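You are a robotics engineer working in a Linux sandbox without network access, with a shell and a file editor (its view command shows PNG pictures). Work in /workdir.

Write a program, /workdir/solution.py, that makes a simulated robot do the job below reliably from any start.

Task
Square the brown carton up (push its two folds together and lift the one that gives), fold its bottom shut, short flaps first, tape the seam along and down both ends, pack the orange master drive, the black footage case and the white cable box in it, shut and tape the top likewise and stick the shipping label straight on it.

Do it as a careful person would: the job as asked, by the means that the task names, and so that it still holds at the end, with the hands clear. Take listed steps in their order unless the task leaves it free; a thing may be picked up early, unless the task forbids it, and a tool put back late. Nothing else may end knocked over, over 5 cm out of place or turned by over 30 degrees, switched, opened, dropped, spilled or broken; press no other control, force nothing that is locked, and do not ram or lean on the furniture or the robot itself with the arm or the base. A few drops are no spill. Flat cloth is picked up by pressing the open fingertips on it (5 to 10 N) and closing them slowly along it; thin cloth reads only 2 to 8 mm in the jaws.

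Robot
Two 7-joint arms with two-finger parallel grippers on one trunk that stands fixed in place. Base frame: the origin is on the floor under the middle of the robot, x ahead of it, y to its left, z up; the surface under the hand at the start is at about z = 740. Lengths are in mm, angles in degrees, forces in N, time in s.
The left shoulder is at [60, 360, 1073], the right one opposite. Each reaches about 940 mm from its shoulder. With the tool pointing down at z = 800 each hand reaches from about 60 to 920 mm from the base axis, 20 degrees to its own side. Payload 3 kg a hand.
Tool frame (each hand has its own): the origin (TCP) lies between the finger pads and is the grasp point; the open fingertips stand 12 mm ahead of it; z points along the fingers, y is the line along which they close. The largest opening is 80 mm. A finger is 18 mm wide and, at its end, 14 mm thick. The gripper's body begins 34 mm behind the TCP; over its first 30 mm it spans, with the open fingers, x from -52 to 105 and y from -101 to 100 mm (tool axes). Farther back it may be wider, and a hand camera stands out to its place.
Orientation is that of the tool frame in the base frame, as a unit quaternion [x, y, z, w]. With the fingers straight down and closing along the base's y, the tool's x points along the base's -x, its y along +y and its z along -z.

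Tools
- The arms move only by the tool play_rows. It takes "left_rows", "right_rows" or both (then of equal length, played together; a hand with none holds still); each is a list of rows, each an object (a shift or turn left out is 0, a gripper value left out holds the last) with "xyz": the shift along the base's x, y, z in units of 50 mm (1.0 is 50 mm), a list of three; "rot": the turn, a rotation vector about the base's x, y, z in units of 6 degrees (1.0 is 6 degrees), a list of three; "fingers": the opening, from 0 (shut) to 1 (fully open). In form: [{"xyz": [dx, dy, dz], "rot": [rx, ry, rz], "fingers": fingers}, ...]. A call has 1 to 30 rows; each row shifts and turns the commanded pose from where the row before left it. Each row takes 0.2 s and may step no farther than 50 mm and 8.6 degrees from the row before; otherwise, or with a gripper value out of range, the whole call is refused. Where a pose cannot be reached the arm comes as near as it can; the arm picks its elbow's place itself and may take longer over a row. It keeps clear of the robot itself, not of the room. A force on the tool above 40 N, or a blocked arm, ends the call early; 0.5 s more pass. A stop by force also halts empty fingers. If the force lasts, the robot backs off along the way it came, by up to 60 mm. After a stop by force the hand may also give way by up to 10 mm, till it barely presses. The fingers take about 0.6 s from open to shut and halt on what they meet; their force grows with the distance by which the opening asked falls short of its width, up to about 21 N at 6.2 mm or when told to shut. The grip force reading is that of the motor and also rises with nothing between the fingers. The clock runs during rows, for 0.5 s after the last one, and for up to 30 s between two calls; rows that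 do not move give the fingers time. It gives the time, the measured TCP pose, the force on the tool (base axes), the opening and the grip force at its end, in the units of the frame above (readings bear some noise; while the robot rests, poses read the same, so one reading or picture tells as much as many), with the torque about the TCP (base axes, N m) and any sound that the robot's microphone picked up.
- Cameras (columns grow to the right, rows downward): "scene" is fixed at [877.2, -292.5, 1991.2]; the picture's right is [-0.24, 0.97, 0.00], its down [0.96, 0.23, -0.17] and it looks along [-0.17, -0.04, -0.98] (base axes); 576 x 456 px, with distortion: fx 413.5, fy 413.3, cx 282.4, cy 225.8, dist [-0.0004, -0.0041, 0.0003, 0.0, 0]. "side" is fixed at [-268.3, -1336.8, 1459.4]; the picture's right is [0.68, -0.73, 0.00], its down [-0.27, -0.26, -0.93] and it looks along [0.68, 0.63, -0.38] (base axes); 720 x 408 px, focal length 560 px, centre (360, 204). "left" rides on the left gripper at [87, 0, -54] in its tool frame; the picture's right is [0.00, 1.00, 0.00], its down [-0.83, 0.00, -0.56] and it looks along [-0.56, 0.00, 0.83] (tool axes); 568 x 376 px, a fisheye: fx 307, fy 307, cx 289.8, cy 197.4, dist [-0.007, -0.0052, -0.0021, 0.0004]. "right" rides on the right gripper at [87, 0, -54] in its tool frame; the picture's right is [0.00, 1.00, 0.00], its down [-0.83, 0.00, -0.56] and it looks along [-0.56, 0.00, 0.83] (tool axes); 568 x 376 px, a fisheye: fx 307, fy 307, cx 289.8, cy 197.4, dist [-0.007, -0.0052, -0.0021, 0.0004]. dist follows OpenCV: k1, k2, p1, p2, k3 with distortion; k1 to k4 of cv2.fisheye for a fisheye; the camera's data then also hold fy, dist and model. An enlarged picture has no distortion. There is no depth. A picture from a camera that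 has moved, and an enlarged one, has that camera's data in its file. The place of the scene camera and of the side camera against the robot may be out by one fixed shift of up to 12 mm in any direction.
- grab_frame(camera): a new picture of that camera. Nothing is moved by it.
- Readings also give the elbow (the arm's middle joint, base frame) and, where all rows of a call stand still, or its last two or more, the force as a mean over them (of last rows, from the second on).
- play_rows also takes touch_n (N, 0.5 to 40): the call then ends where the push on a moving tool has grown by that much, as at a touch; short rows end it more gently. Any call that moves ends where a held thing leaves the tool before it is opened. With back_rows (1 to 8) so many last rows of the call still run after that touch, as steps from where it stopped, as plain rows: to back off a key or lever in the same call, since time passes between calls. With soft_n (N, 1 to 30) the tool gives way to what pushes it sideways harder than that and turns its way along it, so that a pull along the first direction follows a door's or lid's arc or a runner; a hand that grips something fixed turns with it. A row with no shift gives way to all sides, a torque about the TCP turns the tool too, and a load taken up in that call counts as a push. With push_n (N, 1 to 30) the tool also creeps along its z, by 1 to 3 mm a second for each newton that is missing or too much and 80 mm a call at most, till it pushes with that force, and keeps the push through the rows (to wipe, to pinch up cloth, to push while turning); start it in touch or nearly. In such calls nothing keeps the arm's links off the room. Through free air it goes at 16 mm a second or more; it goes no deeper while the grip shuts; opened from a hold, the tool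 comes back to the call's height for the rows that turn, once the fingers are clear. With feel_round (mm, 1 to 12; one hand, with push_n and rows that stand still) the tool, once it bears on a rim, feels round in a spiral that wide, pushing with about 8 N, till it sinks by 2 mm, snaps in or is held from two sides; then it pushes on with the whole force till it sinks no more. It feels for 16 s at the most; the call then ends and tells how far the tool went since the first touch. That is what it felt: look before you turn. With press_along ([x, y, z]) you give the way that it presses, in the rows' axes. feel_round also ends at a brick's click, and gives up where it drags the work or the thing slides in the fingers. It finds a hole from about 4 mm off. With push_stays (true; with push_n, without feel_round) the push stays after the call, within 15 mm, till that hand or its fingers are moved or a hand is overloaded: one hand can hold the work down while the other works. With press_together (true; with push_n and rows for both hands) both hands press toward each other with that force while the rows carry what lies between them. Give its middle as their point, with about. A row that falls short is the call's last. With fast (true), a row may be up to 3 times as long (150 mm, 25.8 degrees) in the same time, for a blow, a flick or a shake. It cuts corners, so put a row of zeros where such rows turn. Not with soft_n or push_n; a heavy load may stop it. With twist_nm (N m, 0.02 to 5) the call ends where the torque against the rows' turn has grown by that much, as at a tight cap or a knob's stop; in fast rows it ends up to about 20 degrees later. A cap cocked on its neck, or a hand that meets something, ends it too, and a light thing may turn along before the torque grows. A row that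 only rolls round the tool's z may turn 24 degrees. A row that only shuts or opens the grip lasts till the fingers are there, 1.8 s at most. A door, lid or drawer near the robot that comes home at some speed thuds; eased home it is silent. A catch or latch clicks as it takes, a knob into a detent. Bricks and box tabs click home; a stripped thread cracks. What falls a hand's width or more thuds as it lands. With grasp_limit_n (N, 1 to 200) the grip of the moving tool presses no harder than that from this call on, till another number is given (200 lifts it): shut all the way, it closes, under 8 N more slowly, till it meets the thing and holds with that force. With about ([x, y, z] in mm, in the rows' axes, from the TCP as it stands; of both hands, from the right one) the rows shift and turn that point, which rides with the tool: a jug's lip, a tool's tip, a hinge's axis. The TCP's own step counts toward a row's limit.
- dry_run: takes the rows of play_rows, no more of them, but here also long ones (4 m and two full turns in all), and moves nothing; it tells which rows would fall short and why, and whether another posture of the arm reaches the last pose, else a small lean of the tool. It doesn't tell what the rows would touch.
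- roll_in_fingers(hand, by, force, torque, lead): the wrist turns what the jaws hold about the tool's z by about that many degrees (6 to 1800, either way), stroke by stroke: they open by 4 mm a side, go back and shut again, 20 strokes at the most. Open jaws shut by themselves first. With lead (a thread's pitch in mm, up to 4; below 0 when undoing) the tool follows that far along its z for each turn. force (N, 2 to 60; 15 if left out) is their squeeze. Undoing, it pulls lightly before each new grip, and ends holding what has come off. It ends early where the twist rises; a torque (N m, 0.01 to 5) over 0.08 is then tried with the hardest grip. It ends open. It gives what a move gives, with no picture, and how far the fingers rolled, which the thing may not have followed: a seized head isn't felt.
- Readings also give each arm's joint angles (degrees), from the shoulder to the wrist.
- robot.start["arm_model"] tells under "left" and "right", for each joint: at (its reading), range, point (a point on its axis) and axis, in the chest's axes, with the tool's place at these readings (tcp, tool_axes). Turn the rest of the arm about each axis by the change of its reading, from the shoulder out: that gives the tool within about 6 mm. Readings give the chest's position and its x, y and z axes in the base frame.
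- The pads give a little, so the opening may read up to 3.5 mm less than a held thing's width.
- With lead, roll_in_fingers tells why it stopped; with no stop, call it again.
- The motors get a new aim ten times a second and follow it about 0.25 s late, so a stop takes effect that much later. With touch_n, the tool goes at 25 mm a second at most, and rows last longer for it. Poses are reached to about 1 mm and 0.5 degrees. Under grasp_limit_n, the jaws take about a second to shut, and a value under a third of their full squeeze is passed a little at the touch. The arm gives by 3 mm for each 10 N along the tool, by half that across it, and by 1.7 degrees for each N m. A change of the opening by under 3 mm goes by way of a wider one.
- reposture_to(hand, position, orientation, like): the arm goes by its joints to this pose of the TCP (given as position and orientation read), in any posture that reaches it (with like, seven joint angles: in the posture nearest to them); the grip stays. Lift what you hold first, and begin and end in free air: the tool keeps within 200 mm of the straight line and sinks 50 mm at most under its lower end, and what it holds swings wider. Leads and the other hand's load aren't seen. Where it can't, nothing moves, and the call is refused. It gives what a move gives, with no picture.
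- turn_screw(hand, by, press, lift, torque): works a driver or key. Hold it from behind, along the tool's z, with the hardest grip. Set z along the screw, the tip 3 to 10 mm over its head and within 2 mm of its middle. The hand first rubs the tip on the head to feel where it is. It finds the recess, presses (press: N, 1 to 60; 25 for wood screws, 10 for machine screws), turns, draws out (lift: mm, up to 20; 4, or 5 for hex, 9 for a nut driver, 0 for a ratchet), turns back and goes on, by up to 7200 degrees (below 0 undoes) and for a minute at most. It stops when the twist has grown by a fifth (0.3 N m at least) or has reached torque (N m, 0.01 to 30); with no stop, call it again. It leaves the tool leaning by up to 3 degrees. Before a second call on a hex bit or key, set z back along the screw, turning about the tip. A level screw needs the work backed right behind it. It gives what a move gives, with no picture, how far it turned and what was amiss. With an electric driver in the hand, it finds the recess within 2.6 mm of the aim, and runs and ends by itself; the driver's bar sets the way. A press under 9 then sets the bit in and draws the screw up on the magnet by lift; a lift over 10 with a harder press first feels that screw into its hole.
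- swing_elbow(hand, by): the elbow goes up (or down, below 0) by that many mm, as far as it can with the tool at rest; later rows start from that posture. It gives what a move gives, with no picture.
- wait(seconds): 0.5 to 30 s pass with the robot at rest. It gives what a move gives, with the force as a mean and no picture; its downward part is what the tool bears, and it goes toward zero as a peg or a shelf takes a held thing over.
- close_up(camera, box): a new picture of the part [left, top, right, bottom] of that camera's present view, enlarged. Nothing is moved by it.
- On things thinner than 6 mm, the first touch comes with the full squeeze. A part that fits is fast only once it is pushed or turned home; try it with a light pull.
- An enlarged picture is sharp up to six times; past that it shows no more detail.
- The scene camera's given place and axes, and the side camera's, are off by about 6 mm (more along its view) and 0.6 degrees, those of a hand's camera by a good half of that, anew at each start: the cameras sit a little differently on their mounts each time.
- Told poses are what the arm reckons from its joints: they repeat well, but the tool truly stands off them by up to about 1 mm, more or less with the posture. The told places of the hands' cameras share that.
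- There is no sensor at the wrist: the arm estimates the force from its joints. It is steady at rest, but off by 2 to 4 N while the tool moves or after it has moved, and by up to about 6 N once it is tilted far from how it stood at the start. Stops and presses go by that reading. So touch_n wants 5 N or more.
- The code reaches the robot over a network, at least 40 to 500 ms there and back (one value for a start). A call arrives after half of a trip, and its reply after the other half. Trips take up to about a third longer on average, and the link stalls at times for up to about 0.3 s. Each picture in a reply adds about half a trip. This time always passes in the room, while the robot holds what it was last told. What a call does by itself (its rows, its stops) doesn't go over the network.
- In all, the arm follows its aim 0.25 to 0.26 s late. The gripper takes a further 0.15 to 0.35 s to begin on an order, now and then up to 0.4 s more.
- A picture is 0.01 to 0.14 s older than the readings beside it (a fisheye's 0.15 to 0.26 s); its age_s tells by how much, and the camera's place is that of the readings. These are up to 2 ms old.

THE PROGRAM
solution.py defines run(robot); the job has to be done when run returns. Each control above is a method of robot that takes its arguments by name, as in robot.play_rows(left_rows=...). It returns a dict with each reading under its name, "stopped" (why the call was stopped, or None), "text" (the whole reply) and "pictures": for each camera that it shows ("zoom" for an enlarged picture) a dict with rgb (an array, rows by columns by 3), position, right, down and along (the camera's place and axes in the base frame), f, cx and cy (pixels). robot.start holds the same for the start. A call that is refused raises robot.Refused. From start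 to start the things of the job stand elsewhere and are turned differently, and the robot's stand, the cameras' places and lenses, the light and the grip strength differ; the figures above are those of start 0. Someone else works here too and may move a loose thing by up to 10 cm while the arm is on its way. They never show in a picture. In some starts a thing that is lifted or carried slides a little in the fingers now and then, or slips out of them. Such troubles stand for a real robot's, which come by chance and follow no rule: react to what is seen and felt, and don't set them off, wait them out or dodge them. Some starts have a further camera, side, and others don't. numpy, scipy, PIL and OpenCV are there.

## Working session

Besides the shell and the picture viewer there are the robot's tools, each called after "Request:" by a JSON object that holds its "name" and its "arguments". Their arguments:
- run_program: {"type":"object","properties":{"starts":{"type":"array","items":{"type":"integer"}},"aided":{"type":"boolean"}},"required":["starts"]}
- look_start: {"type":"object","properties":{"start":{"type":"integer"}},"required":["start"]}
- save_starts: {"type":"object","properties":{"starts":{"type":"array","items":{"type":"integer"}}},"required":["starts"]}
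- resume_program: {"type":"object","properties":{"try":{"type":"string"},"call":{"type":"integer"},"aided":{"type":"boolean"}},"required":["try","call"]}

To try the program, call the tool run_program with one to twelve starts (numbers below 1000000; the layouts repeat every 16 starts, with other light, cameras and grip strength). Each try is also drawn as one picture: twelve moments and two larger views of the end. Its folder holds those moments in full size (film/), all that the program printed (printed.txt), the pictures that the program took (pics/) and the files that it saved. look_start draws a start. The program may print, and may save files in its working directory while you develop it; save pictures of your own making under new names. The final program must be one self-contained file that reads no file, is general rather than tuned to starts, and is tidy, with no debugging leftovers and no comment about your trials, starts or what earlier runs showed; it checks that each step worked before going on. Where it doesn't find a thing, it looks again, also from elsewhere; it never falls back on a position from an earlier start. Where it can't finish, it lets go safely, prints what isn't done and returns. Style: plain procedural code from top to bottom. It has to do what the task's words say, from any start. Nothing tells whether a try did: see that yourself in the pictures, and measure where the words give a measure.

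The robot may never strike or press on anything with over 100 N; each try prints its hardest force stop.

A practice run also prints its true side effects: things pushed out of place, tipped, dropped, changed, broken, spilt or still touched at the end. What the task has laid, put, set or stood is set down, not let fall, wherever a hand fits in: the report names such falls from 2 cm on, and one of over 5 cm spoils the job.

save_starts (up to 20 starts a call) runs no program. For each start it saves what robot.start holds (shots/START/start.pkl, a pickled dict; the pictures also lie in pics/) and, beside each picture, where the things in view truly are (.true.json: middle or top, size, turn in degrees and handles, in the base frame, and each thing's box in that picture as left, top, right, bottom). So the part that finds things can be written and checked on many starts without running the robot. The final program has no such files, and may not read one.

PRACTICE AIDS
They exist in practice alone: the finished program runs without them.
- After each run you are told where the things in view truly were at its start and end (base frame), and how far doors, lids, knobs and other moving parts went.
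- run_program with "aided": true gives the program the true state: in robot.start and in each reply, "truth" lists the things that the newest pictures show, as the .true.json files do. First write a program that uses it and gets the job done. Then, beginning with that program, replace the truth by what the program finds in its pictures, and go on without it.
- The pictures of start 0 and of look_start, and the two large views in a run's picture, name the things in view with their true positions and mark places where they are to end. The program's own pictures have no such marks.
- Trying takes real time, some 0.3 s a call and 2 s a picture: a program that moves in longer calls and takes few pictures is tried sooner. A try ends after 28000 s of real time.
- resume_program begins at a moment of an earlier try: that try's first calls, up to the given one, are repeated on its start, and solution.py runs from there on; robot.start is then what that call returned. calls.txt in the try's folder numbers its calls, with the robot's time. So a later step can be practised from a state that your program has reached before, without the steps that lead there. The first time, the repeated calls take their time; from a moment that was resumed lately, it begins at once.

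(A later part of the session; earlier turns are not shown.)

```bash
cd /workdir && python3 -c "
import json,glob,pickle
for s in range(16):
    th={}
    for f in glob.glob(f'shots/{s}/pics/*.true.json'):
        for e in json.load(open(f))['things']: th[e['name']]=e
    d=pickle.load(open(f'shots/{s}/start.pkl','rb'))
    print('==',s, d['left_position'],d['right_position'],d['chest position'],d['chest axes'][0],{c:(p['position'].tolist(),p['rgb'].shape[:2],p['f'],p.get('model')) for c,p in d['pictures'].items()})
    for n,e in th.items():
        if 'size' in e: print('   ',n,e.get('centre',e.get('top')),e['size'],e['yaw'])
        elif 'wall' in n: print('   ',n,e['centre'],e['pivot'],e['axis'],e['now'])
"
python3 -c "
from PIL import Image
for cam in ['scene','side']:
  W=Image.new('RGB',(4*500,4*380))
  for s in range(16):
    im=Image.open(f'shots/{s}/pics/000_{cam}.png'); im.thumbnail((500,380)); W.paste(im,((s%4)*500,(s//4)*380))
  W.save(f'pics/all_{cam}.png')
"
```

```text
== 0 [584.4, 286.0, 1063.2] [553.3, -196.8, 1079.7] [0.1, -0.1, 1073.0] [1.0, 0.0004, 0.0] {'scene': ([877.2, -292.5, 1991.2], (456, 576), 413.5, 'radial'), 'right': ([467.1, -195.8, 1132.8], (376, 568), 307.0, 'fisheye'), 'left': ([497.4, 286.3, 1117.4], (376, 568), 307.0, 'fisheye'), 'side': ([-268.3, -1336.8, 1459.4], (408, 720), 560.5, None)}
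    brown carton [622.0, -117.0, 746.0] [240.0, 101.0, 4.0] -90.0
    orange master drive [541.0, 68.0, 755.0] [56.0, 105.0, 22.0] -88.0
    brown carton inside [577.0, -117.0, 832.0] [228.0, 158.0] -90.0
    black footage case [659.0, 233.0, 756.0] [50.0, 85.0, 24.0] -94.0
    white cable box [515.0, 262.0, 760.0] [52.0, 110.0, 32.0] 152.0
    shipping label [726.0, 109.0, 819.0] [76.0, 114.0, 0.0] -90.0
    brown carton back wall [622.0, -287.0, 756.0] [622.0, -407.0, 754.0] [-1.0, 0.0, 0.0] 178.0
    green packing mat [637.0, -202.0, 742.0] [960.0, 370.0, 4.0] -90.0
    brown carton left wall [622.0, -82.0, 753.0] [622.0, -167.0, 754.0] [-1.0, 0.0, 0.0] 2.0
    brown carton right wall [622.0, -322.0, 749.0] [622.0, -237.0, 747.0] [-1.0, 0.0, 0.0] 2.0
    label feeder [752.0, 109.0, 781.0] [120.0, 118.0, 75.0] -90.0
== 1 [592.7, 193.7, 1017.6] [582.3, -380.8, 1074.8] [0.0, 0.0, 1073.0] [1.0, 0.0004, 0.0] {'scene': ([760.6, -173.2, 1988.7], (456, 576), 420.3, 'radial'), 'right': ([496.4, -380.7, 1127.5], (376, 568), 307.0, 'fisheye'), 'left': ([506.2, 194.2, 1071.6], (376, 568), 307.0, 'fisheye'), 'side': ([-138.1, -1561.3, 1248.4], (408, 720), 560.5, None)}
    brown carton [495.0, -250.0, 746.0] [240.0, 101.0, 4.0] -14.0
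    orange master drive [476.0, -9.0, 755.0] [56.0, 105.0, 22.0] -83.0
    brown carton inside [485.0, -293.0, 832.0] [228.0, 158.0] -14.0
    black footage case [528.0, 154.0, 756.0] [50.0, 85.0, 24.0] -98.0
    white cable box [438.0, 287.0, 756.0] [52.0, 110.0, 32.0] 83.0
    shipping label [585.0, 40.0, 819.0] [76.0, 114.0, 0.0] -90.0
    label feeder [611.0, 40.0, 781.0] [120.0, 118.0, 75.0] -90.0
    brown carton back wall [660.0, -291.0, 756.0] [777.0, -319.0, 754.0] [-0.24, -0.97, 0.0] 178.0
    green packing mat [495.0, -270.0, 742.0] [960.0, 370.0, 4.0] -90.0
    brown carton left wall [461.0, -242.0, 753.0] [544.0, -262.0, 754.0] [-0.24, -0.97, 0.0] 2.0
    red tape gun [504.0, -616.0, 773.0] [307.0, 125.0, 58.0] 10.0
== 2 [548.5, 142.9, 1063.6] [512.4, -291.2, 1041.6] [0.2, -0.0, 1073.1] [1.0, 0.0004, 0.0] {'scene': ([728.0, -397.5, 2007.1], (456, 576), 434.9, 'radial'), 'right': ([426.1, -290.6, 1094.7], (376, 568), 307.0, 'fisheye'), 'left': ([461.8, 143.1, 1117.4], (376, 568), 307.0, 'fisheye'), 'side': ([36.7, -1272.4, 1210.7], (408, 720), 560.5, None)}
    brown carton [580.0, -185.0, 746.0] [240.0, 101.0, 4.0] -90.0
    orange master drive [479.0, 10.0, 755.0] [56.0, 105.0, 22.0] -115.0
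    brown carton inside [535.0, -185.0, 832.0] [228.0, 158.0] -90.0
    black footage case [448.0, 135.0, 756.0] [50.0, 85.0, 24.0] 100.0
    white cable box [568.0, 217.0, 759.0] [52.0, 110.0, 32.0] 79.0
    shipping label [685.0, 40.0, 819.0] [76.0, 114.0, 0.0] -90.0
    brown carton back wall [580.0, -355.0, 756.0] [580.0, -475.0, 754.0] [-1.0, 0.0, 0.0] 178.0
    green packing mat [595.0, -270.0, 742.0] [960.0, 370.0, 4.0] -90.0
    brown carton right wall [580.0, -390.0, 749.0] [580.0, -305.0, 747.0] [-1.0, 0.0, 0.0] 2.0
    brown carton left wall [580.0, -150.0, 753.0] [580.0, -235.0, 754.0] [-1.0, 0.0, 0.0] 2.0
    label feeder [711.0, 40.0, 781.0] [120.0, 118.0, 75.0] -90.0
== 3 [481.1, 185.3, 1027.5] [648.9, -256.0, 1089.3] [0.0, 0.2, 1072.9] [1.0, 0.0, 0.0] {'scene': ([381.0, 142.1, 2032.6], (456, 576), 332.1, 'radial'), 'right': ([562.7, -255.4, 1142.3], (376, 568), 307.0, 'fisheye'), 'left': ([394.6, 186.1, 1081.4], (376, 568), 307.0, 'fisheye'), 'side': ([153.4, -1250.3, 1312.6], (408, 720), 560.5, None)}
    brown carton [492.0, -159.0, 746.0] [240.0, 101.0, 4.0] -11.0
    orange master drive [450.0, 100.0, 755.0] [56.0, 105.0, 22.0] -88.0
    brown carton inside [484.0, -203.0, 832.0] [228.0, 158.0] -11.0
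    black footage case [576.0, 404.0, 752.0] [50.0, 85.0, 24.0] 28.0
    white cable box [407.0, 177.0, 760.0] [52.0, 110.0, 32.0] -81.0
    shipping label [635.0, 140.0, 819.0] [76.0, 114.0, 0.0] -90.0
    label feeder [661.0, 140.0, 781.0] [120.0, 118.0, 75.0] -90.0
    brown carton back wall [659.0, -191.0, 756.0] [777.0, -213.0, 754.0] [-0.19, -0.98, 0.0] 178.0
    green packing mat [545.0, -170.0, 742.0] [960.0, 370.0, 4.0] -90.0
== 4 [513.2, 140.0, 1062.1] [462.8, -245.3, 1052.4] [0.0, -0.1, 1073.0] [1.0, 0.0, 0.0] {'scene': ([332.6, -224.0, 2023.0], (456, 576), 502.7, 'radial'), 'right': ([376.7, -244.7, 1105.4], (376, 568), 307.0, 'fisheye'), 'left': ([426.2, 140.4, 1116.0], (376, 568), 307.0, 'fisheye'), 'side': ([-121.7, -1053.6, 1257.4], (408, 720), 526.1, None)}
    brown carton [656.0, -181.0, 746.0] [240.0, 101.0, 4.0] -90.0
    orange master drive [583.0, 24.0, 755.0] [56.0, 105.0, 22.0] 96.0
    brown carton inside [611.0, -181.0, 832.0] [228.0, 158.0] -90.0
    black footage case [567.0, 122.0, 756.0] [50.0, 85.0, 24.0] -46.0
    white cable box [644.0, 313.0, 758.0] [52.0, 110.0, 32.0] 171.0
    shipping label [785.0, 90.0, 819.0] [76.0, 114.0, 0.0] -90.0
    brown carton back wall [655.0, -351.0, 756.0] [655.0, -471.0, 754.0] [-1.0, 0.0, 0.0] 178.0
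    brown carton left wall [656.0, -146.0, 753.0] [656.0, -231.0, 754.0] [-1.0, 0.0, 0.0] 2.0
    brown carton right wall [655.0, -386.0, 749.0] [656.0, -301.0, 747.0] [-1.0, 0.0, 0.0] 2.0
    green packing mat [695.0, -220.0, 742.0] [960.0, 370.0, 4.0] -90.0
    label feeder [811.0, 90.0, 781.0] [120.0, 118.0, 75.0] -90.0
== 5 [604.1, 275.1, 1013.7] [476.0, -225.1, 1059.9] [-0.1, 0.0, 1073.1] [1.0, 0.0004, 0.0] {'scene': ([764.3, -333.5, 1990.8], (456, 576), 431.8, 'radial'), 'right': ([390.4, -224.8, 1112.6], (376, 568), 307.0, 'fisheye'), 'left': ([517.6, 275.5, 1067.4], (376, 568), 307.0, 'fisheye'), 'side': ([214.4, -1280.7, 1291.8], (408, 720), 560.5, None)}
    brown carton [530.0, -135.0, 746.0] [240.0, 101.0, 4.0] -90.0
    orange master drive [577.0, 264.0, 755.0] [56.0, 105.0, 22.0] 50.0
    brown carton inside [485.0, -135.0, 832.0] [228.0, 158.0] -90.0
    black footage case [445.0, 135.0, 756.0] [50.0, 85.0, 24.0] -93.0
    white cable box [432.0, 239.0, 760.0] [52.0, 110.0, 32.0] -86.0
    shipping label [635.0, 90.0, 819.0] [76.0, 114.0, 0.0] -90.0
    label feeder [661.0, 90.0, 781.0] [120.0, 118.0, 75.0] -90.0
    brown carton back wall [530.0, -305.0, 756.0] [530.0, -425.0, 754.0] [-1.0, 0.0, 0.0] 178.0
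    green packing mat [545.0, -220.0, 742.0] [960.0, 370.0, 4.0] -90.0
    brown carton right wall [530.0, -340.0, 749.0] [530.0, -255.0, 747.0] [-1.0, 0.0, 0.0] 2.0
    brown carton left wall [530.0, -100.0, 753.0] [530.0, -185.0, 754.0] [-1.0, 0.0, 0.0] 2.0
== 6 [630.3, 205.6, 988.3] [633.0, -296.6, 1055.1] [-0.2, -0.1, 1073.0] [1.0, 0.0004, 0.0] {'scene': ([292.3, -273.4, 1956.4], (456, 576), 482.4, 'radial'), 'right': ([545.4, -296.6, 1107.6], (376, 568), 307.0, 'fisheye'), 'left': ([543.7, 205.3, 1042.0], (376, 568), 307.0, 'fisheye'), 'side': ([-129.1, -996.1, 1308.7], (408, 720), 560.5, None)}
    brown carton [622.0, -134.0, 746.0] [240.0, 101.0, 4.0] -91.0
    orange master drive [555.0, 32.0, 755.0] [56.0, 105.0, 22.0] 92.0
    brown carton inside [577.0, -134.0, 832.0] [228.0, 158.0] -91.0
    black footage case [680.0, 229.0, 756.0] [50.0, 85.0, 24.0] 10.0
    white cable box [571.0, 170.0, 760.0] [52.0, 110.0, 32.0] 35.0
    shipping label [730.0, 89.0, 819.0] [76.0, 114.0, 0.0] -91.0
    label feeder [756.0, 89.0, 781.0] [120.0, 118.0, 75.0] -91.0
    brown carton back wall [620.0, -304.0, 756.0] [618.0, -424.0, 754.0] [-1.0, 0.01, 0.0] 178.0
    brown carton right wall [619.0, -339.0, 749.0] [620.0, -254.0, 747.0] [-1.0, 0.01, 0.0] 2.0
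    green packing mat [636.0, -219.0, 742.0] [960.0, 370.0, 4.0] -91.0
    brown carton left wall [622.0, -99.0, 753.0] [621.0, -184.0, 754.0] [-1.0, 0.01, 0.0] 2.0
== 7 [555.0, 104.9, 1075.8] [443.8, -325.7, 1047.5] [0.0, -0.1, 1073.0] [1.0, 0.0004, 0.0] {'scene': ([598.1, -412.5, 2050.2], (456, 576), 430.2, 'radial'), 'right': ([356.7, -326.5, 1100.5], (376, 568), 307.0, 'fisheye'), 'left': ([468.5, 104.3, 1130.0], (376, 568), 307.0, 'fisheye'), 'side': ([75.8, -1397.2, 1180.7], (408, 720), 560.5, None)}
    brown carton [530.0, -235.0, 746.0] [240.0, 101.0, 4.0] -90.0
    orange master drive [450.0, -50.0, 755.0] [56.0, 105.0, 22.0] -88.0
    brown carton inside [485.0, -235.0, 832.0] [228.0, 158.0] -90.0
    black footage case [477.0, 217.0, 752.0] [50.0, 85.0, 24.0] -116.0
    white cable box [441.0, 42.0, 760.0] [52.0, 110.0, 32.0] -112.0
    shipping label [635.0, -10.0, 819.0] [76.0, 114.0, 0.0] -90.0
    brown carton back wall [530.0, -405.0, 756.0] [530.0, -525.0, 754.0] [-1.0, 0.0, 0.0] 178.0
    green packing mat [545.0, -320.0, 742.0] [960.0, 370.0, 4.0] -90.0
    brown carton right wall [530.0, -440.0, 749.0] [530.0, -355.0, 747.0] [-1.0, 0.0, 0.0] 2.0
    brown carton left wall [530.0, -200.0, 753.0] [530.0, -285.0, 754.0] [-1.0, 0.0, 0.0] 2.0
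    label feeder [661.0, -10.0, 781.0] [120.0, 118.0, 75.0] -90.0
== 8 [616.2, 273.9, 1074.8] [490.5, -220.9, 1047.6] [0.1, 0.2, 1073.1] [1.0, 0.0004, 0.0] {'scene': ([678.9, -181.2, 2045.2], (456, 576), 392.2, 'radial'), 'right': ([402.7, -221.4, 1100.2], (376, 568), 307.0, 'fisheye'), 'left': ([529.4, 273.3, 1128.8], (376, 568), 307.0, 'fisheye'), 'side': ([-45.3, -1092.4, 1290.1], (408, 720), 560.5, None)}
    brown carton [580.0, -85.0, 746.0] [240.0, 101.0, 4.0] -90.0
    orange master drive [551.0, 86.0, 755.0] [56.0, 105.0, 22.0] -73.0
    brown carton inside [535.0, -85.0, 832.0] [228.0, 158.0] -90.0
    black footage case [429.0, 150.0, 756.0] [50.0, 85.0, 24.0] 177.0
    white cable box [518.0, 364.0, 758.0] [52.0, 110.0, 32.0] -146.0
    shipping label [685.0, 140.0, 819.0] [76.0, 114.0, 0.0] -90.0
    brown carton back wall [580.0, -255.0, 756.0] [580.0, -375.0, 754.0] [-1.0, 0.0, 0.0] 178.0
    brown carton right wall [580.0, -290.0, 749.0] [580.0, -205.0, 747.0] [-1.0, 0.0, 0.0] 2.0
    green packing mat [595.0, -170.0, 742.0] [960.0, 370.0, 4.0] -90.0
    label feeder [711.0, 140.0, 781.0] [120.0, 118.0, 75.0] -90.0
    brown carton left wall [580.0, -50.0, 753.0] [580.0, -135.0, 754.0] [-1.0, 0.0, 0.0] 2.0
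== 9 [545.1, 94.2, 1025.4] [561.8, -368.8, 1024.9] [-0.0, -0.2, 1072.8] [1.0, 0.0004, 0.0] {'scene': ([800.4, -288.1, 1966.8], (456, 576), 421.3, 'radial'), 'right': ([475.8, -369.2, 1077.8], (376, 568), 307.0, 'fisheye'), 'left': ([459.1, 94.3, 1079.3], (376, 568), 307.0, 'fisheye'), 'side': ([263.1, -1392.6, 1180.8], (408, 720), 560.5, None)}
    brown carton [610.0, -265.0, 746.0] [240.0, 101.0, 4.0] -51.0
    orange master drive [420.0, -108.0, 755.0] [56.0, 105.0, 22.0] 125.0
    brown carton inside [575.0, -293.0, 832.0] [228.0, 158.0] -51.0
    black footage case [624.0, 120.0, 756.0] [50.0, 85.0, 24.0] 117.0
    white cable box [403.0, 155.0, 760.0] [52.0, 110.0, 32.0] -160.0
    shipping label [635.0, -10.0, 819.0] [76.0, 114.0, 0.0] -90.0
    green packing mat [545.0, -320.0, 742.0] [960.0, 370.0, 4.0] -90.0
    label feeder [661.0, -10.0, 781.0] [120.0, 118.0, 75.0] -90.0
    brown carton left wall [588.0, -238.0, 753.0] [642.0, -304.0, 754.0] [-0.77, -0.63, 0.0] 2.0
    brown carton back wall [718.0, -397.0, 756.0] [794.0, -489.0, 754.0] [-0.77, -0.63, 0.0] 178.0
    brown carton right wall [740.0, -424.0, 749.0] [686.0, -358.0, 747.0] [-0.77, -0.63, 0.0] 2.0
== 10 [562.1, 350.8, 980.7] [564.0, -205.2, 1064.4] [0.1, 0.0, 1073.1] [1.0, 0.0004, 0.0] {'scene': ([688.2, 35.9, 1999.5], (456, 576), 359.3, 'radial'), 'right': ([477.0, -204.8, 1117.3], (376, 568), 307.0, 'fisheye'), 'left': ([474.9, 350.6, 1034.6], (376, 568), 307.0, 'fisheye'), 'side': ([202.8, -1253.1, 1277.5], (408, 720), 560.5, None)}
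    brown carton [573.0, -72.0, 746.0] [240.0, 101.0, 4.0] -90.0
    orange master drive [647.0, 309.0, 755.0] [56.0, 105.0, 22.0] -77.0
    brown carton inside [529.0, -71.0, 832.0] [228.0, 158.0] -90.0
    black footage case [522.0, 105.0, 756.0] [50.0, 85.0, 24.0] -113.0
    white cable box [448.0, 305.0, 760.0] [52.0, 110.0, 32.0] -24.0
    shipping label [679.0, 153.0, 819.0] [76.0, 114.0, 0.0] -90.0
    brown carton back wall [572.0, -242.0, 756.0] [571.0, -362.0, 754.0] [-1.0, 0.01, 0.0] 178.0
    label feeder [705.0, 152.0, 781.0] [120.0, 118.0, 75.0] -90.0
    brown carton right wall [572.0, -277.0, 749.0] [572.0, -192.0, 747.0] [-1.0, 0.01, 0.0] 2.0
    green packing mat [588.0, -157.0, 742.0] [960.0, 370.0, 4.0] -90.0
    brown carton left wall [573.0, -37.0, 753.0] [573.0, -122.0, 754.0] [-1.0, 0.01, 0.0] 2.0
== 11 [572.2, 120.0, 1009.9] [579.4, -380.1, 1005.4] [-0.1, -0.0, 1073.0] [1.0, 0.0004, 0.0] {'scene': ([89.3, -71.9, 2296.6], (456, 576), 566.6, 'radial'), 'right': ([493.0, -379.3, 1058.5], (376, 568), 307.0, 'fisheye'), 'left': ([485.3, 120.4, 1063.5], (376, 568), 307.0, 'fisheye'), 'side': ([-138.8, -2045.2, 1442.0], (408, 720), 560.5, None)}
    brown carton [530.0, -219.0, 746.0] [240.0, 101.0, 4.0] -90.0
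    orange master drive [420.0, 216.0, 751.0] [56.0, 105.0, 22.0] -93.0
    brown carton inside [486.0, -219.0, 832.0] [228.0, 158.0] -90.0
    black footage case [410.0, 25.0, 756.0] [50.0, 85.0, 24.0] 140.0
    white cable box [531.0, 87.0, 760.0] [52.0, 110.0, 32.0] 120.0
    shipping label [636.0, 5.0, 819.0] [76.0, 114.0, 0.0] -90.0
    brown carton back wall [530.0, -389.0, 756.0] [529.0, -509.0, 754.0] [-1.0, 0.0, 0.0] 178.0
    brown carton right wall [530.0, -424.0, 749.0] [530.0, -339.0, 747.0] [-1.0, 0.0, 0.0] 2.0
    label feeder [662.0, 5.0, 781.0] [120.0, 118.0, 75.0] -90.0
    green packing mat [545.0, -304.0, 742.0] [960.0, 370.0, 4.0] -90.0
    brown carton left wall [531.0, -184.0, 753.0] [530.0, -269.0, 754.0] [-1.0, 0.0, 0.0] 2.0
== 12 [608.6, 209.1, 982.2] [476.5, -237.6, 1086.2] [0.1, 0.0, 1073.0] [1.0, 0.0004, 0.0] {'scene': ([193.8, 172.5, 2269.6], (456, 576), 480.7, 'radial'), 'right': ([389.6, -236.9, 1139.0], (376, 568), 307.0, 'fisheye'), 'left': ([521.4, 209.3, 1036.5], (376, 568), 307.0, 'fisheye'), 'side': ([-101.7, -1169.0, 1288.1], (408, 720), 558.3, None)}
    brown carton [524.0, -184.0, 746.0] [240.0, 101.0, 4.0] -89.0
    orange master drive [402.0, 207.0, 755.0] [56.0, 105.0, 22.0] 103.0
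    brown carton inside [480.0, -184.0, 832.0] [228.0, 158.0] -89.0
    black footage case [546.0, 74.0, 756.0] [50.0, 85.0, 24.0] -176.0
    white cable box [525.0, 248.0, 758.0] [52.0, 110.0, 32.0] -147.0
    shipping label [627.0, 42.0, 819.0] [76.0, 114.0, 0.0] -89.0
    label feeder [653.0, 43.0, 781.0] [120.0, 118.0, 75.0] -89.0
    brown carton left wall [524.0, -149.0, 753.0] [525.0, -234.0, 754.0] [-1.0, -0.01, 0.0] 2.0
    green packing mat [540.0, -268.0, 742.0] [960.0, 370.0, 4.0] -89.0
    brown carton back wall [526.0, -354.0, 756.0] [527.0, -474.0, 754.0] [-1.0, -0.01, 0.0] 178.0
== 13 [625.8, 193.0, 991.1] [496.4, -248.4, 1024.1] [-0.0, 0.1, 1072.9] [1.0, 0.0004, 0.0] {'scene': ([652.5, -416.3, 2037.6], (456, 576), 444.5, 'radial'), 'right': ([408.8, -248.7, 1076.9], (376, 568), 307.0, 'fisheye'), 'left': ([538.9, 192.4, 1044.9], (376, 568), 307.0, 'fisheye'), 'side': ([-7.7, -1243.1, 1341.7], (408, 720), 552.0, None)}
    brown carton [507.0, -236.0, 746.0] [240.0, 101.0, 4.0] -9.0
    orange master drive [400.0, 0.0, 755.0] [56.0, 105.0, 22.0] -88.0
    brown carton inside [500.0, -280.0, 832.0] [228.0, 158.0] -9.0
    black footage case [496.0, 297.0, 752.0] [50.0, 85.0, 24.0] -4.0
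    white cable box [540.0, 184.0, 760.0] [52.0, 110.0, 32.0] -118.0
    shipping label [585.0, 40.0, 819.0] [76.0, 114.0, 0.0] -90.0
    label feeder [611.0, 40.0, 781.0] [120.0, 118.0, 75.0] -90.0
    brown carton left wall [472.0, -230.0, 753.0] [556.0, -244.0, 754.0] [-0.15, -0.99, 0.0] 2.0
    green packing mat [495.0, -270.0, 742.0] [960.0, 370.0, 4.0] -90.0
    brown carton back wall [674.0, -262.0, 756.0] [793.0, -281.0, 754.0] [-0.15, -0.99, 0.0] 178.0
== 14 [547.3, 177.9, 1083.9] [554.1, -280.2, 983.5] [0.0, -0.0, 1073.1] [1.0, 0.0004, 0.0] {'scene': ([668.6, -340.4, 2022.2], (456, 576), 424.3, 'radial'), 'right': ([467.8, -281.0, 1036.2], (376, 568), 307.0, 'fisheye'), 'left': ([461.4, 177.8, 1137.8], (376, 568), 307.0, 'fisheye'), 'side': ([-256.6, -1514.4, 1310.6], (408, 720), 560.5, None)}
    brown carton [523.0, -182.0, 746.0] [240.0, 101.0, 4.0] -91.0
    orange master drive [607.0, 163.0, 755.0] [56.0, 105.0, 22.0] -114.0
    brown carton inside [478.0, -182.0, 832.0] [228.0, 158.0] -91.0
    black footage case [418.0, 64.0, 756.0] [50.0, 85.0, 24.0] -26.0
    white cable box [459.0, 221.0, 760.0] [52.0, 110.0, 32.0] -166.0
    shipping label [631.0, 41.0, 819.0] [76.0, 114.0, 0.0] -91.0
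    brown carton back wall [520.0, -352.0, 756.0] [519.0, -472.0, 754.0] [-1.0, 0.01, 0.0] 178.0
    green packing mat [537.0, -267.0, 742.0] [960.0, 370.0, 4.0] -91.0
    brown carton right wall [520.0, -387.0, 749.0] [521.0, -302.0, 747.0] [-1.0, 0.01, 0.0] 2.0
    brown carton left wall [523.0, -147.0, 753.0] [522.0, -232.0, 754.0] [-1.0, 0.01, 0.0] 2.0
== 15 [549.0, 278.3, 1071.0] [616.2, -240.6, 1005.7] [0.2, -0.0, 1072.9] [1.0, 0.0, 0.0] {'scene': ([172.8, -166.5, 1943.6], (456, 576), 493.1, 'radial'), 'right': ([528.7, -240.0, 1058.6], (376, 568), 307.0, 'fisheye'), 'left': ([461.6, 277.9, 1125.0], (376, 568), 307.0, 'fisheye'), 'side': ([43.6, -1595.2, 1260.0], (408, 720), 560.5, None)}
    brown carton [580.0, -135.0, 746.0] [240.0, 101.0, 4.0] -90.0
    orange master drive [473.0, 257.0, 755.0] [56.0, 105.0, 22.0] 100.0
    brown carton inside [535.0, -135.0, 832.0] [228.0, 158.0] -90.0
    black footage case [466.0, 38.0, 756.0] [50.0, 85.0, 24.0] -88.0
    white cable box [635.0, 266.0, 760.0] [52.0, 110.0, 32.0] -126.0
    shipping label [685.0, 90.0, 819.0] [76.0, 114.0, 0.0] -90.0
    brown carton back wall [580.0, -305.0, 756.0] [580.0, -425.0, 754.0] [-1.0, 0.0, 0.0] 178.0
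    green packing mat [595.0, -220.0, 742.0] [960.0, 370.0, 4.0] -90.0
    brown carton right wall [580.0, -340.0, 749.0] [580.0, -255.0, 747.0] [-1.0, 0.0, 0.0] 2.0
    brown carton left wall [580.0, -100.0, 753.0] [580.0, -185.0, 754.0] [-1.0, 0.0, 0.0] 2.0
```

View /workdir/pics/all_scene.png

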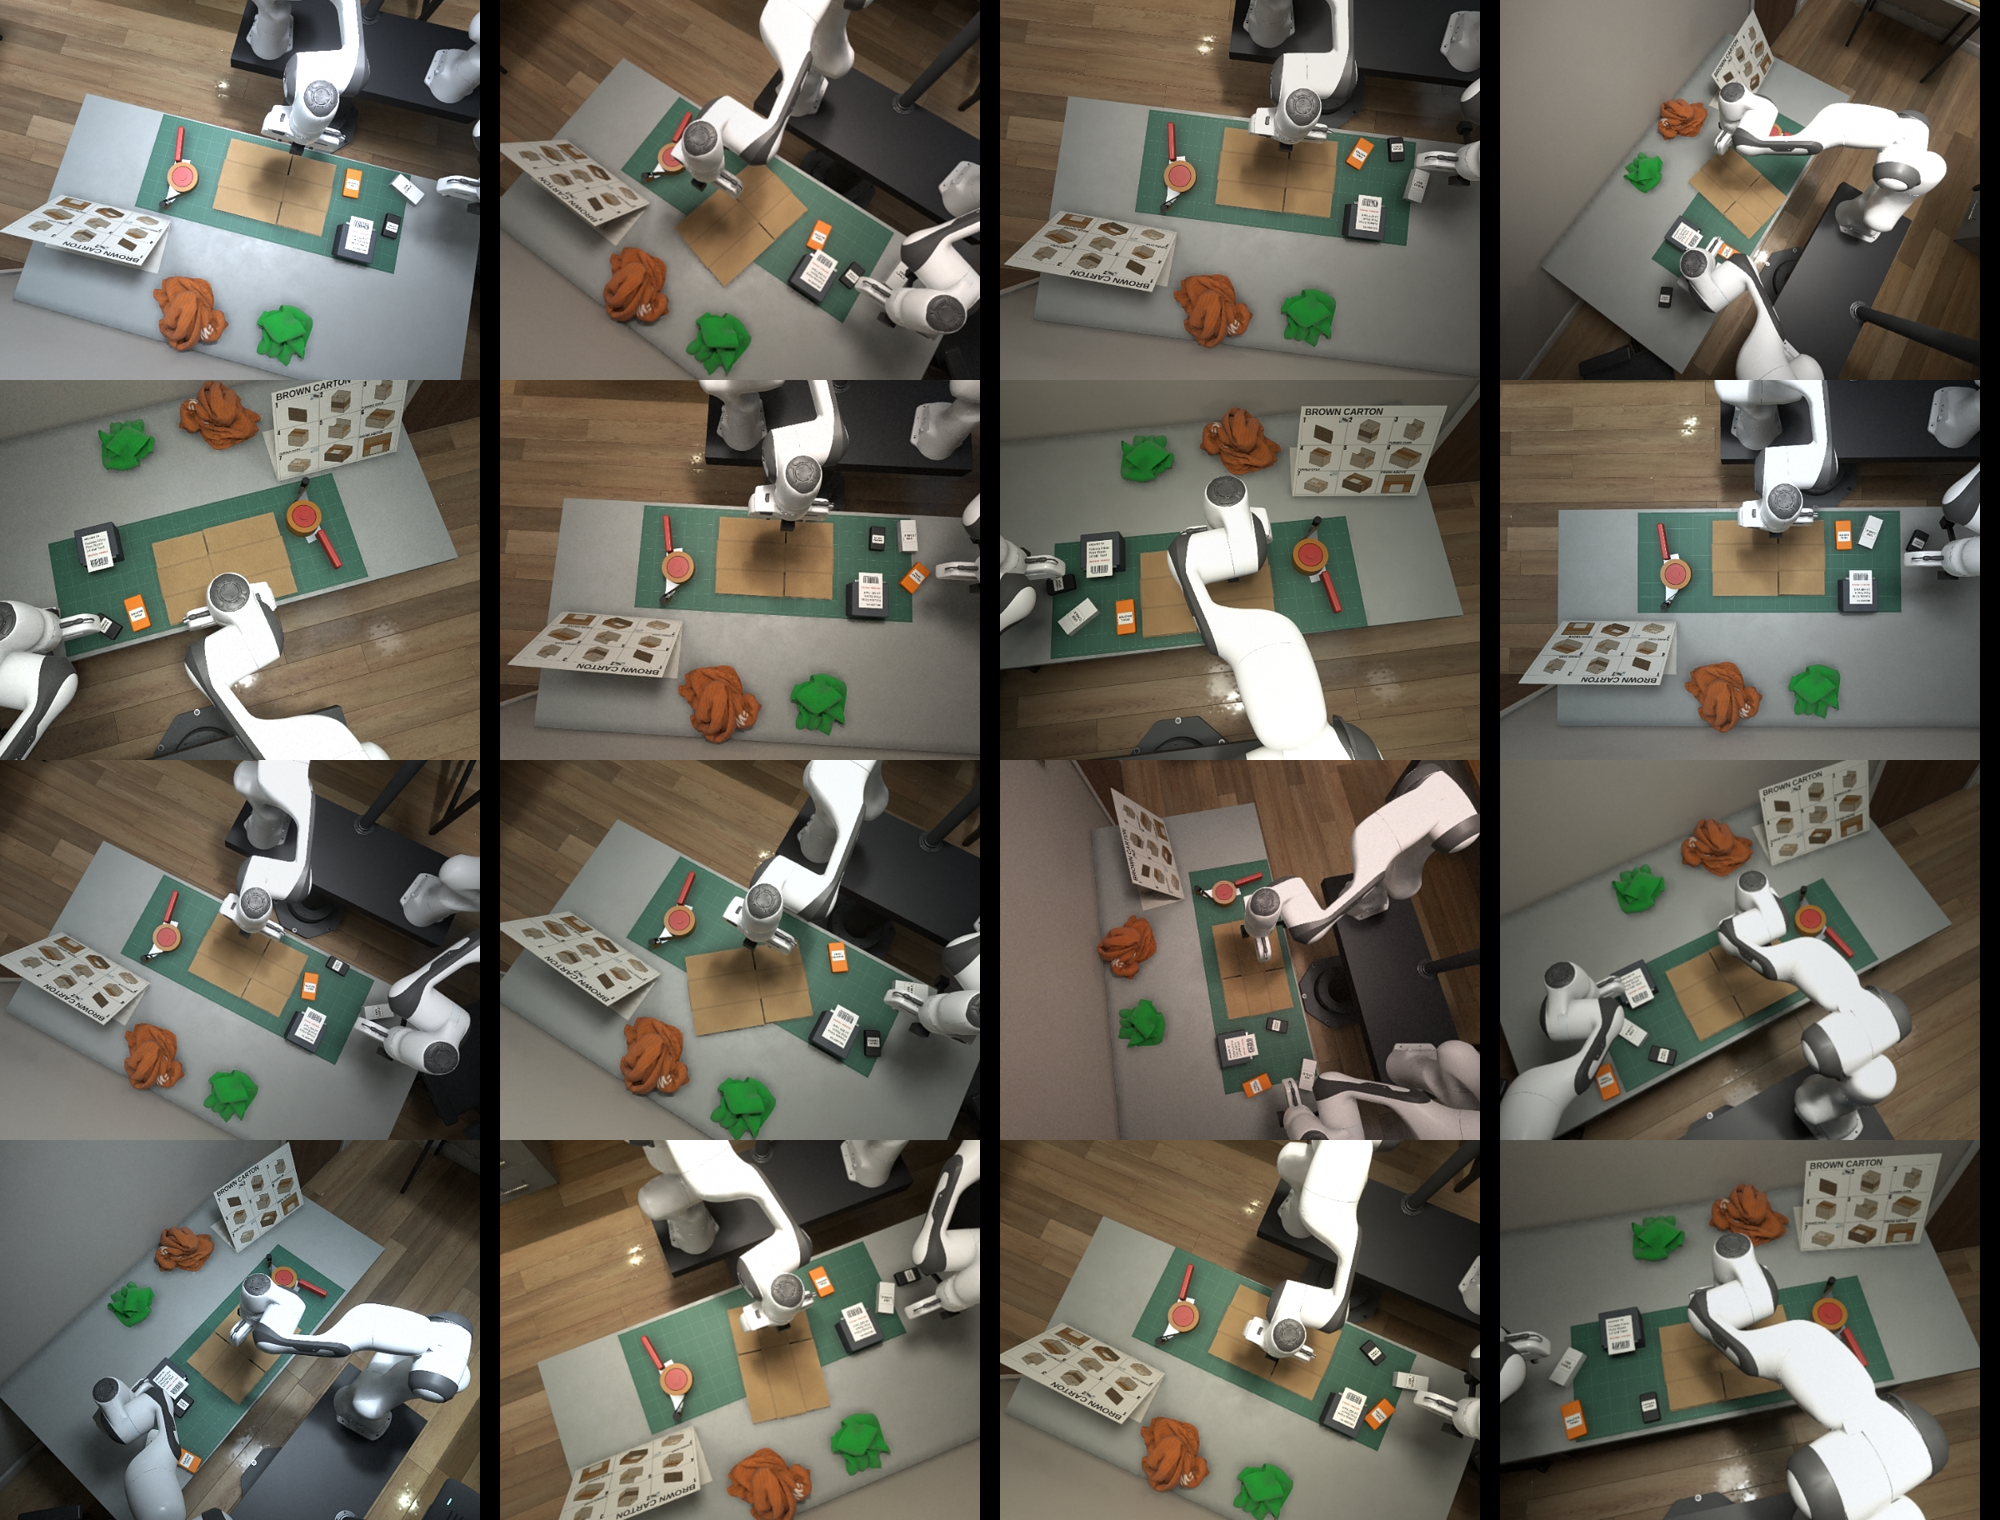

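View /workdir/pics/all_side.png

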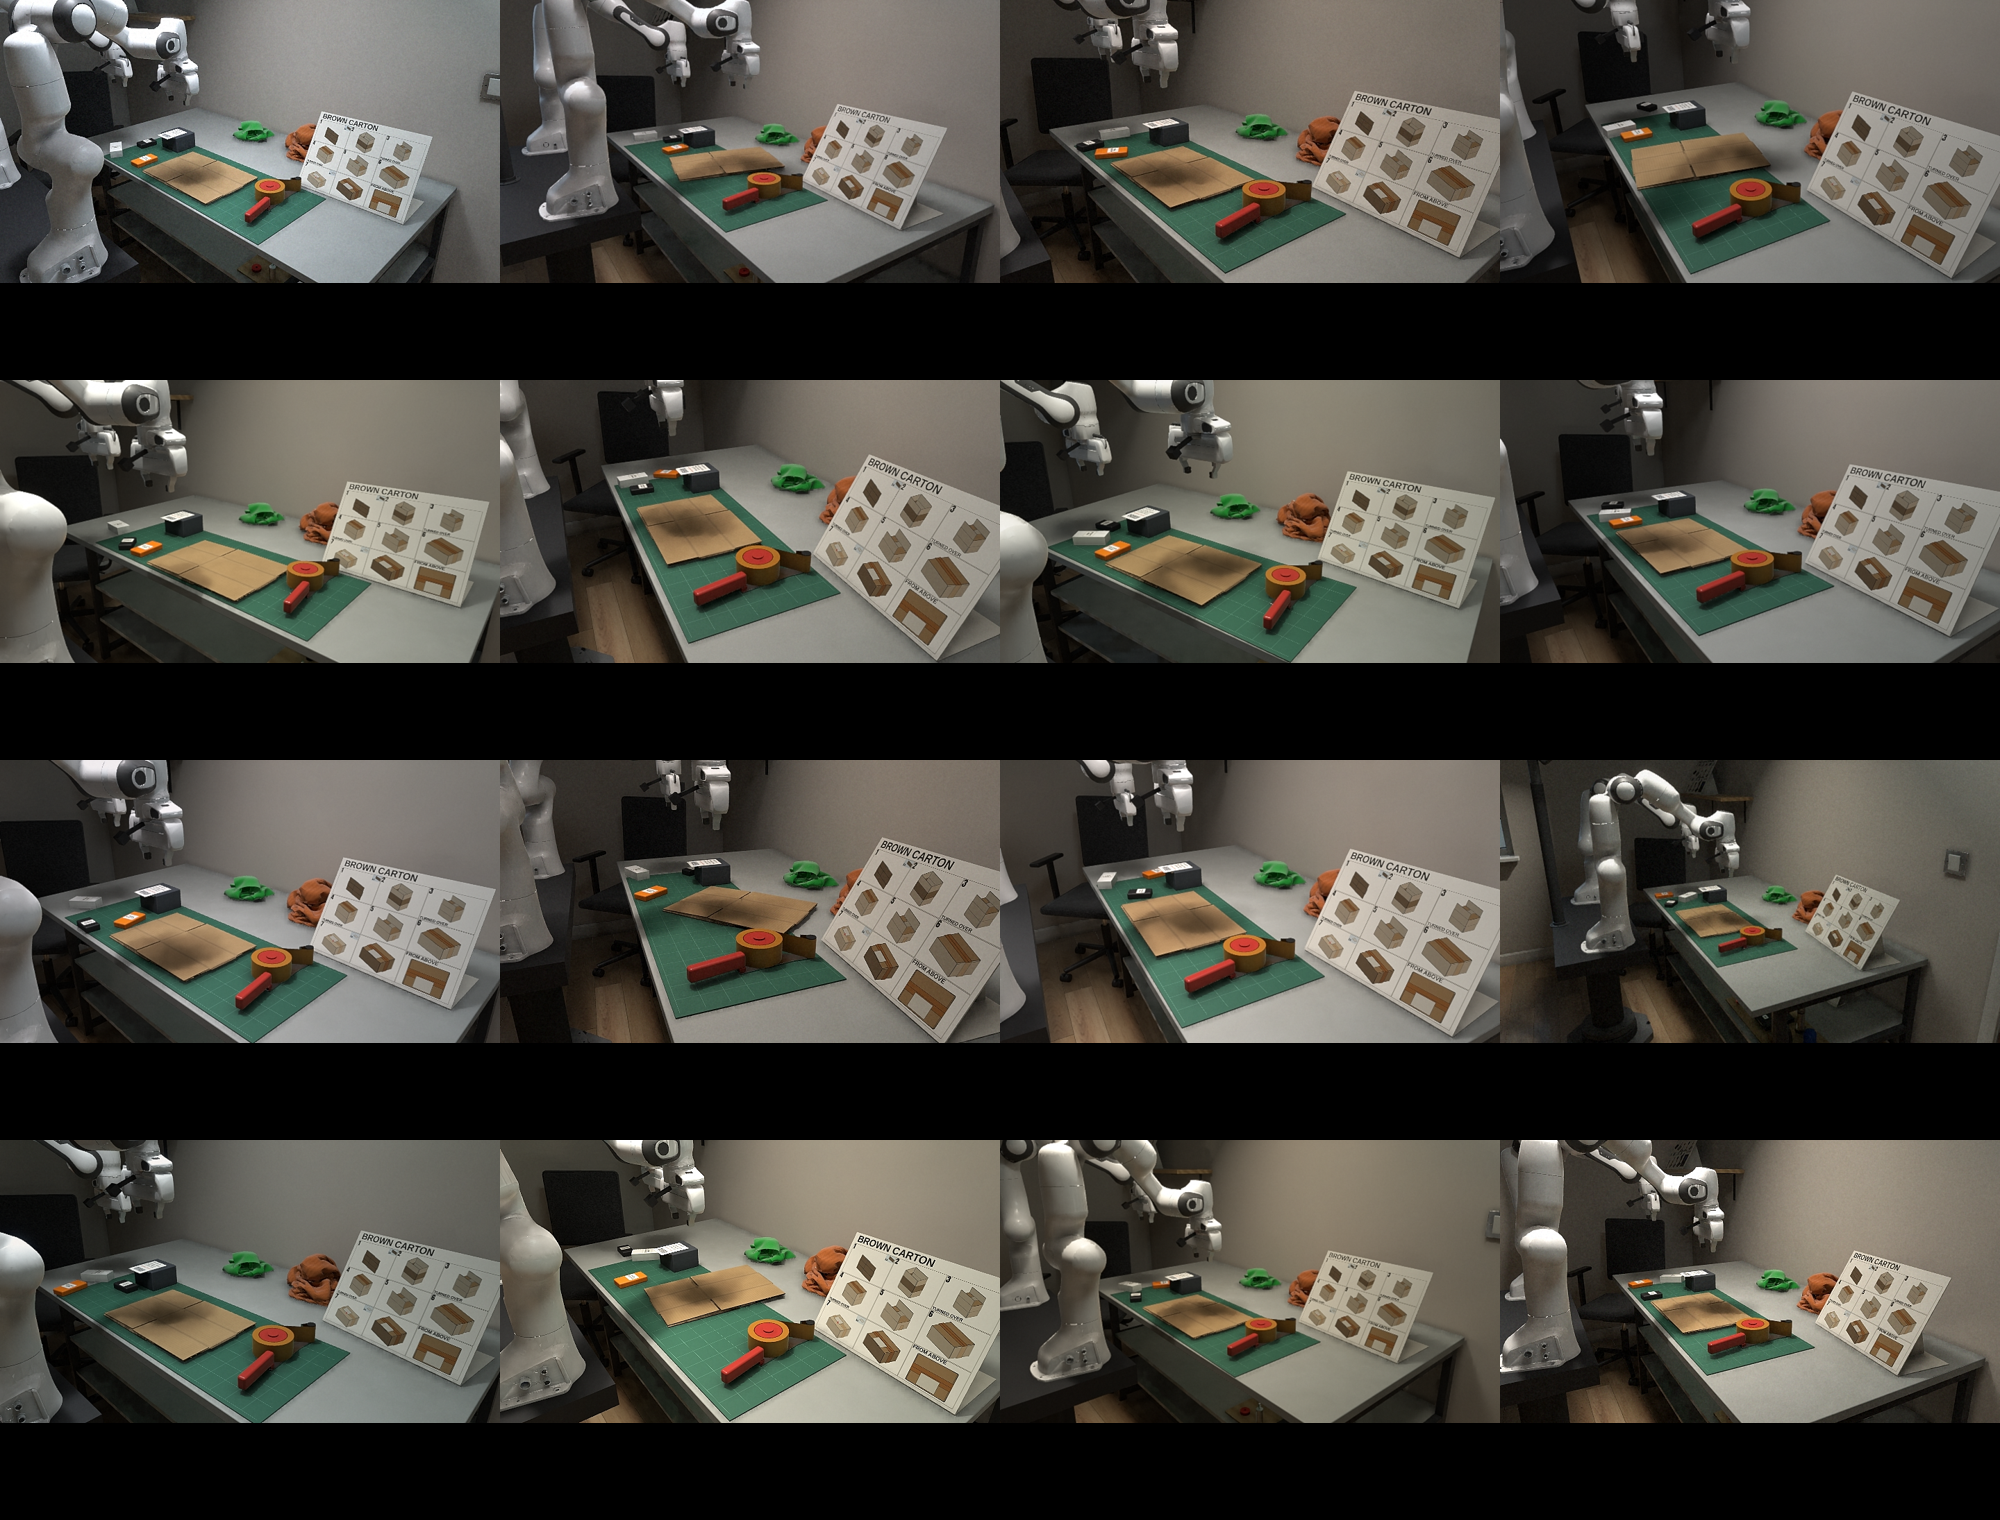

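```bash
cd /workdir && cat > solution.py <<'EOF'
import numpy as np, os, time
def run(robot):
    print(os.getcwd(), dir(robot))
    for t in robot.start.get('truth', []): print(t)
    for cam, box in [('side',[455,130,720,390]),('side',[460,140,600,260]),('side',[580,160,720,290]),('side',[455,230,600,350]),('side',[560,260,710,390]),('side',[295,240,470,360]),('side',[120,150,290,240]),('side',[150,200,390,310]),('scene',[170,140,270,270]),('scene',[400,220,480,300]),('side',[100,0,280,140])]:
        r = robot.close_up(camera=cam, box=box)
        print(r['text'], {k:(v if k!='rgb' else v.shape) for k,v in r['pictures']['zoom'].items()})
        for t in r.get('truth', []): print('   ',t)
    r = robot.play_rows(left_rows=[{'xyz':[0,0,0.2]}])
    print(r['text'], r.keys(), r['pictures'].keys())
    print(r.get('truth'))
    r = robot.dry_run(left_rows=[{'xyz':[10,0,0.2]}])
    print(r)
EOF
```

```text
(no output)
```

Request:
{"name": "run_program", "arguments": {"starts": [2], "aided": true}}

```text
start 2: the program ran to its end; ended at 3 s after 13 calls; force stops 0; side effects: none; picture: runs/002_start2/film.png
truly, at the start (base frame, mm): brown carton middle [580.0, -185.0, 746.0], turned -90.0 degrees; orange master drive middle [479.0, 10.0, 755.0], turned -115.0 degrees; brown carton inside top [535.0, -185.0, 832.0], turned -90.0 degrees; black footage case middle [448.0, 135.0, 756.0], turned 100.0 degrees; white cable box middle [568.0, 217.0, 759.0], turned 79.0 degrees; shipping label middle [685.0, 40.0, 819.0], turned -90.0 degrees; brown carton back bottom flap middle [486.0, -355.0, 756.0], turned to 0.0 degrees (shut 90.0, open 0.0); brown carton back wall middle [580.0, -355.0, 756.0], turned to 178.0 degrees (shut 90.0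, open 0.0); brown carton right bottom flap middle [490.0, -390.0, 749.0], turned to -0.0 degrees (shut 90.0, open 0.0); green packing mat middle [595.0, -270.0, 742.0], turned -90.0 degrees; brown carton front bottom flap middle [486.0, -185.0, 746.0], turned to 0.0 degrees (shut 90.0, open 0.0); brown carton right wall middle [580.0, -390.0, 749.0], turned to 2.0 degrees (shut 90.0, open 0.0); brown carton left bottom flap middle [490.0, -150.0, 753.0], turned to 0.0 degrees (shut 90.0, open 0.0); brown carton left wall middle [580.0, -150.0, 753.0], turned to 2.0 degrees (shut 90.0, open 0.0); brown carton back top flap middle [674.0, -355.0, 756.0], turned to 0.0 degrees (shut 90.0, open 0.0); label feeder middle [711.0, 40.0, 781.0], turned -90.0 degrees
truly, at the end (base frame, mm): brown carton middle [580.0, -185.0, 746.0], turned -90.0 degrees; orange master drive middle [479.0, 10.0, 755.0], turned -115.0 degrees; brown carton inside top [535.0, -185.0, 832.0], turned -90.0 degrees; black footage case middle [448.0, 135.0, 756.0], turned 100.0 degrees; white cable box middle [568.0, 217.0, 759.0], turned 79.0 degrees; shipping label middle [685.0, 40.0, 819.0], turned -90.0 degrees; brown carton back bottom flap middle [486.0, -355.0, 756.0], turned to 0.0 degrees (shut 90.0, open 0.0); brown carton back wall middle [580.0, -355.0, 756.0], turned to 178.0 degrees (shut 90.0, open 0.0); brown carton right bottom flap middle [490.0, -390.0, 749.0], turned to -0.0 degrees (shut 90.0, open 0.0); green packing mat middle [595.0, -270.0, 742.0], turned -90.0 degrees; brown carton front bottom flap middle [486.0, -185.0, 746.0], turned to 0.0 degrees (shut 90.0, open 0.0); brown carton right wall middle [580.0, -390.0, 749.0], turned to 2.0 degrees (shut 90.0, open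 0.0); brown carton left bottom flap middle [490.0, -150.0, 753.0], turned to 0.0 degrees (shut 90.0, open 0.0); brown carton left wall middle [580.0, -150.0, 753.0], turned to 2.0 degrees (shut 90.0, open 0.0); brown carton back top flap middle [674.0, -355.0, 756.0], turned to 0.0 degrees (shut 90.0, open 0.0); brown carton right top flap middle [670.0, -390.0, 749.0], turned to -0.0 degrees (shut 90.0, open 0.0)
truly, parts that move: brown carton back bottom flap turns from 90 (shut) to 0 (open) degrees: 0 at the start, 0 to 0 on the way, 0 at the end; brown carton back wall turns from 90 (shut) to 0 (open) degrees: 178 at the start, 178 to 178 on the way, 178 at the end; brown carton right bottom flap turns from 90 (shut) to 0 (open) degrees: -0 at the start, -0 to -0 on the way, -0 at the end; brown carton front bottom flap turns from 90 (shut) to 0 (open) degrees: 0 at the start, 0 to 0 on the way, 0 at the end; brown carton right wall turns from 90 (shut) to 0 (open) degrees: 2 at the start, 2 to 2 on the way, 2 at the end; brown carton left bottom flap turns from 90 (shut) to 0 (open) degrees: 0 at the start, 0 to 0 on the way, 0 at the end; brown carton left wall turns from 90 (shut) to 0 (open) degrees: 2 at the start, 2 to 2 on the way, 2 at the end; brown carton back top flap turns from 90 (shut) to 0 (open) degrees: 0 at the start, 0 to 0 on the way, 0 at the end
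ntre': [448.0, 135.0, 756.0], 'size': [50.0, 85.0, 24.0], 'yaw': 100.0, 'tilt': 0, 'foot_top_z': [744.0, 768.0]}, {'name': 'white cable box', 'centre': [568.0, 217.0, 759.0], 'size': [52.0, 110.0, 32.0], 'yaw': 79.0, 'tilt': 6, 'foot_top_z': [740.0, 779.0]}, {'name': 'shipping label', 'centre': [685.0, 40.0, 819.0], 'size': [76.0, 114.0, 0.0], 'yaw': -90.0, 'tilt': 0, 'foot_top_z': [818.0, 820.0]}, {'name': 'brown carton back bottom flap', 'centre': [486.0, -355.0, 756.0], 'handles': [[452.0, -394.0, 756.0]], 'moves': 'turns', 'axis': [0.0, -1.0, 0.0], 'pivot': [529.0, -355.0, 756.0], 'now': 0.0, 'shut_open': [90.0, 0.0]}, {'name': 'brown carton back wall', 'centre': [580.0, -355.0, 756.0], 'moves': 'turns', 'axis': [-1.0, 0.0, 0.0], 'pivot': [580.0, -475.0, 754.0], 'now': 178.0, 'shut_open': [90.0, 0.0]}, {'name': 'brown carton right bottom flap', 'centre': [490.0, -390.0, 749.0], 'handles': [[455.0, -363.0, 748.0]], 'moves': 'turns', 'axis': [0.0, 1.0, -0.03], 'pivot': [533.0, -390.0, 749.0], 'now': -0.0, 'shut_open': [90.0, 0.0]}, {'name': 'green packing mat', 'centre': [595.0, -270.0, 742.0], 'size': [960.0, 370.0, 4.0], 'yaw': -90.0, 'tilt': 0, 'foot_top_z': [740.0, 744.0]}, {'name': 'brown carton front bottom flap', 'centre': [486.0, -185.0, 746.0], 'handles': [[451.0, -146.0, 746.0]], 'moves': 'turns', 'axis': [0.0, 1.0, 0.0], 'pivot': [529.0, -185.0, 746.0], 'now': 0.0, 'shut_open': [90.0, 0.0]}, {'name': 'brown carton right wall', 'centre': [580.0, -390.0, 749.0], 'moves': 'turns', 'axis': [-1.0, 0.0, 0.0], 'pivot': [580.0, -305.0, 747.0], 'now': 2.0, 'shut_open': [90.0, 0.0]}, {'name': 'brown carton left bottom flap', 'centre': [490.0, -150.0, 753.0], 'handles': [[455.0, -177.0, 754.0]], 'moves': 'turns', 'axis': [0.0, -1.0, 0.03], 'pivot': [533.0, -150.0, 753.0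], 'now': 0.0, 'shut_open': [90.0, 0.0]}, {'name': 'brown carton left wall', 'centre': [580.0, -150.0, 753.0], 'moves': 'turns', 'axis': [-1.0, 0.0, 0.0], 'pivot': [580.0, -235.0, 754.0], 'now': 2.0, 'shut_open': [90.0, 0.0]}, {'name': 'brown carton back top flap', 'centre': [674.0, -355.0, 756.0], 'handles': [[709.0, -355.0, 756.0]], 'moves': 'turns', 'axis': [0.0, 1.0, 0.0], 'pivot': [631.0, -355.0, 756.0], 'now': 0.0, 'shut_open': [90.0, 0.0]}, {'name': 'brown carton right top flap', 'centre': [670.0, -390.0, 749.0], 'handles': [[705.0, -390.0, 749.0]], 'moves': 'turns', 'axis': [0.0, -1.0, 0.03], 'pivot': [627.0, -390.0, 749.0], 'now': -0.0, 'shut_open': [90.0, 0.0]}], 'pictures': {}}
```

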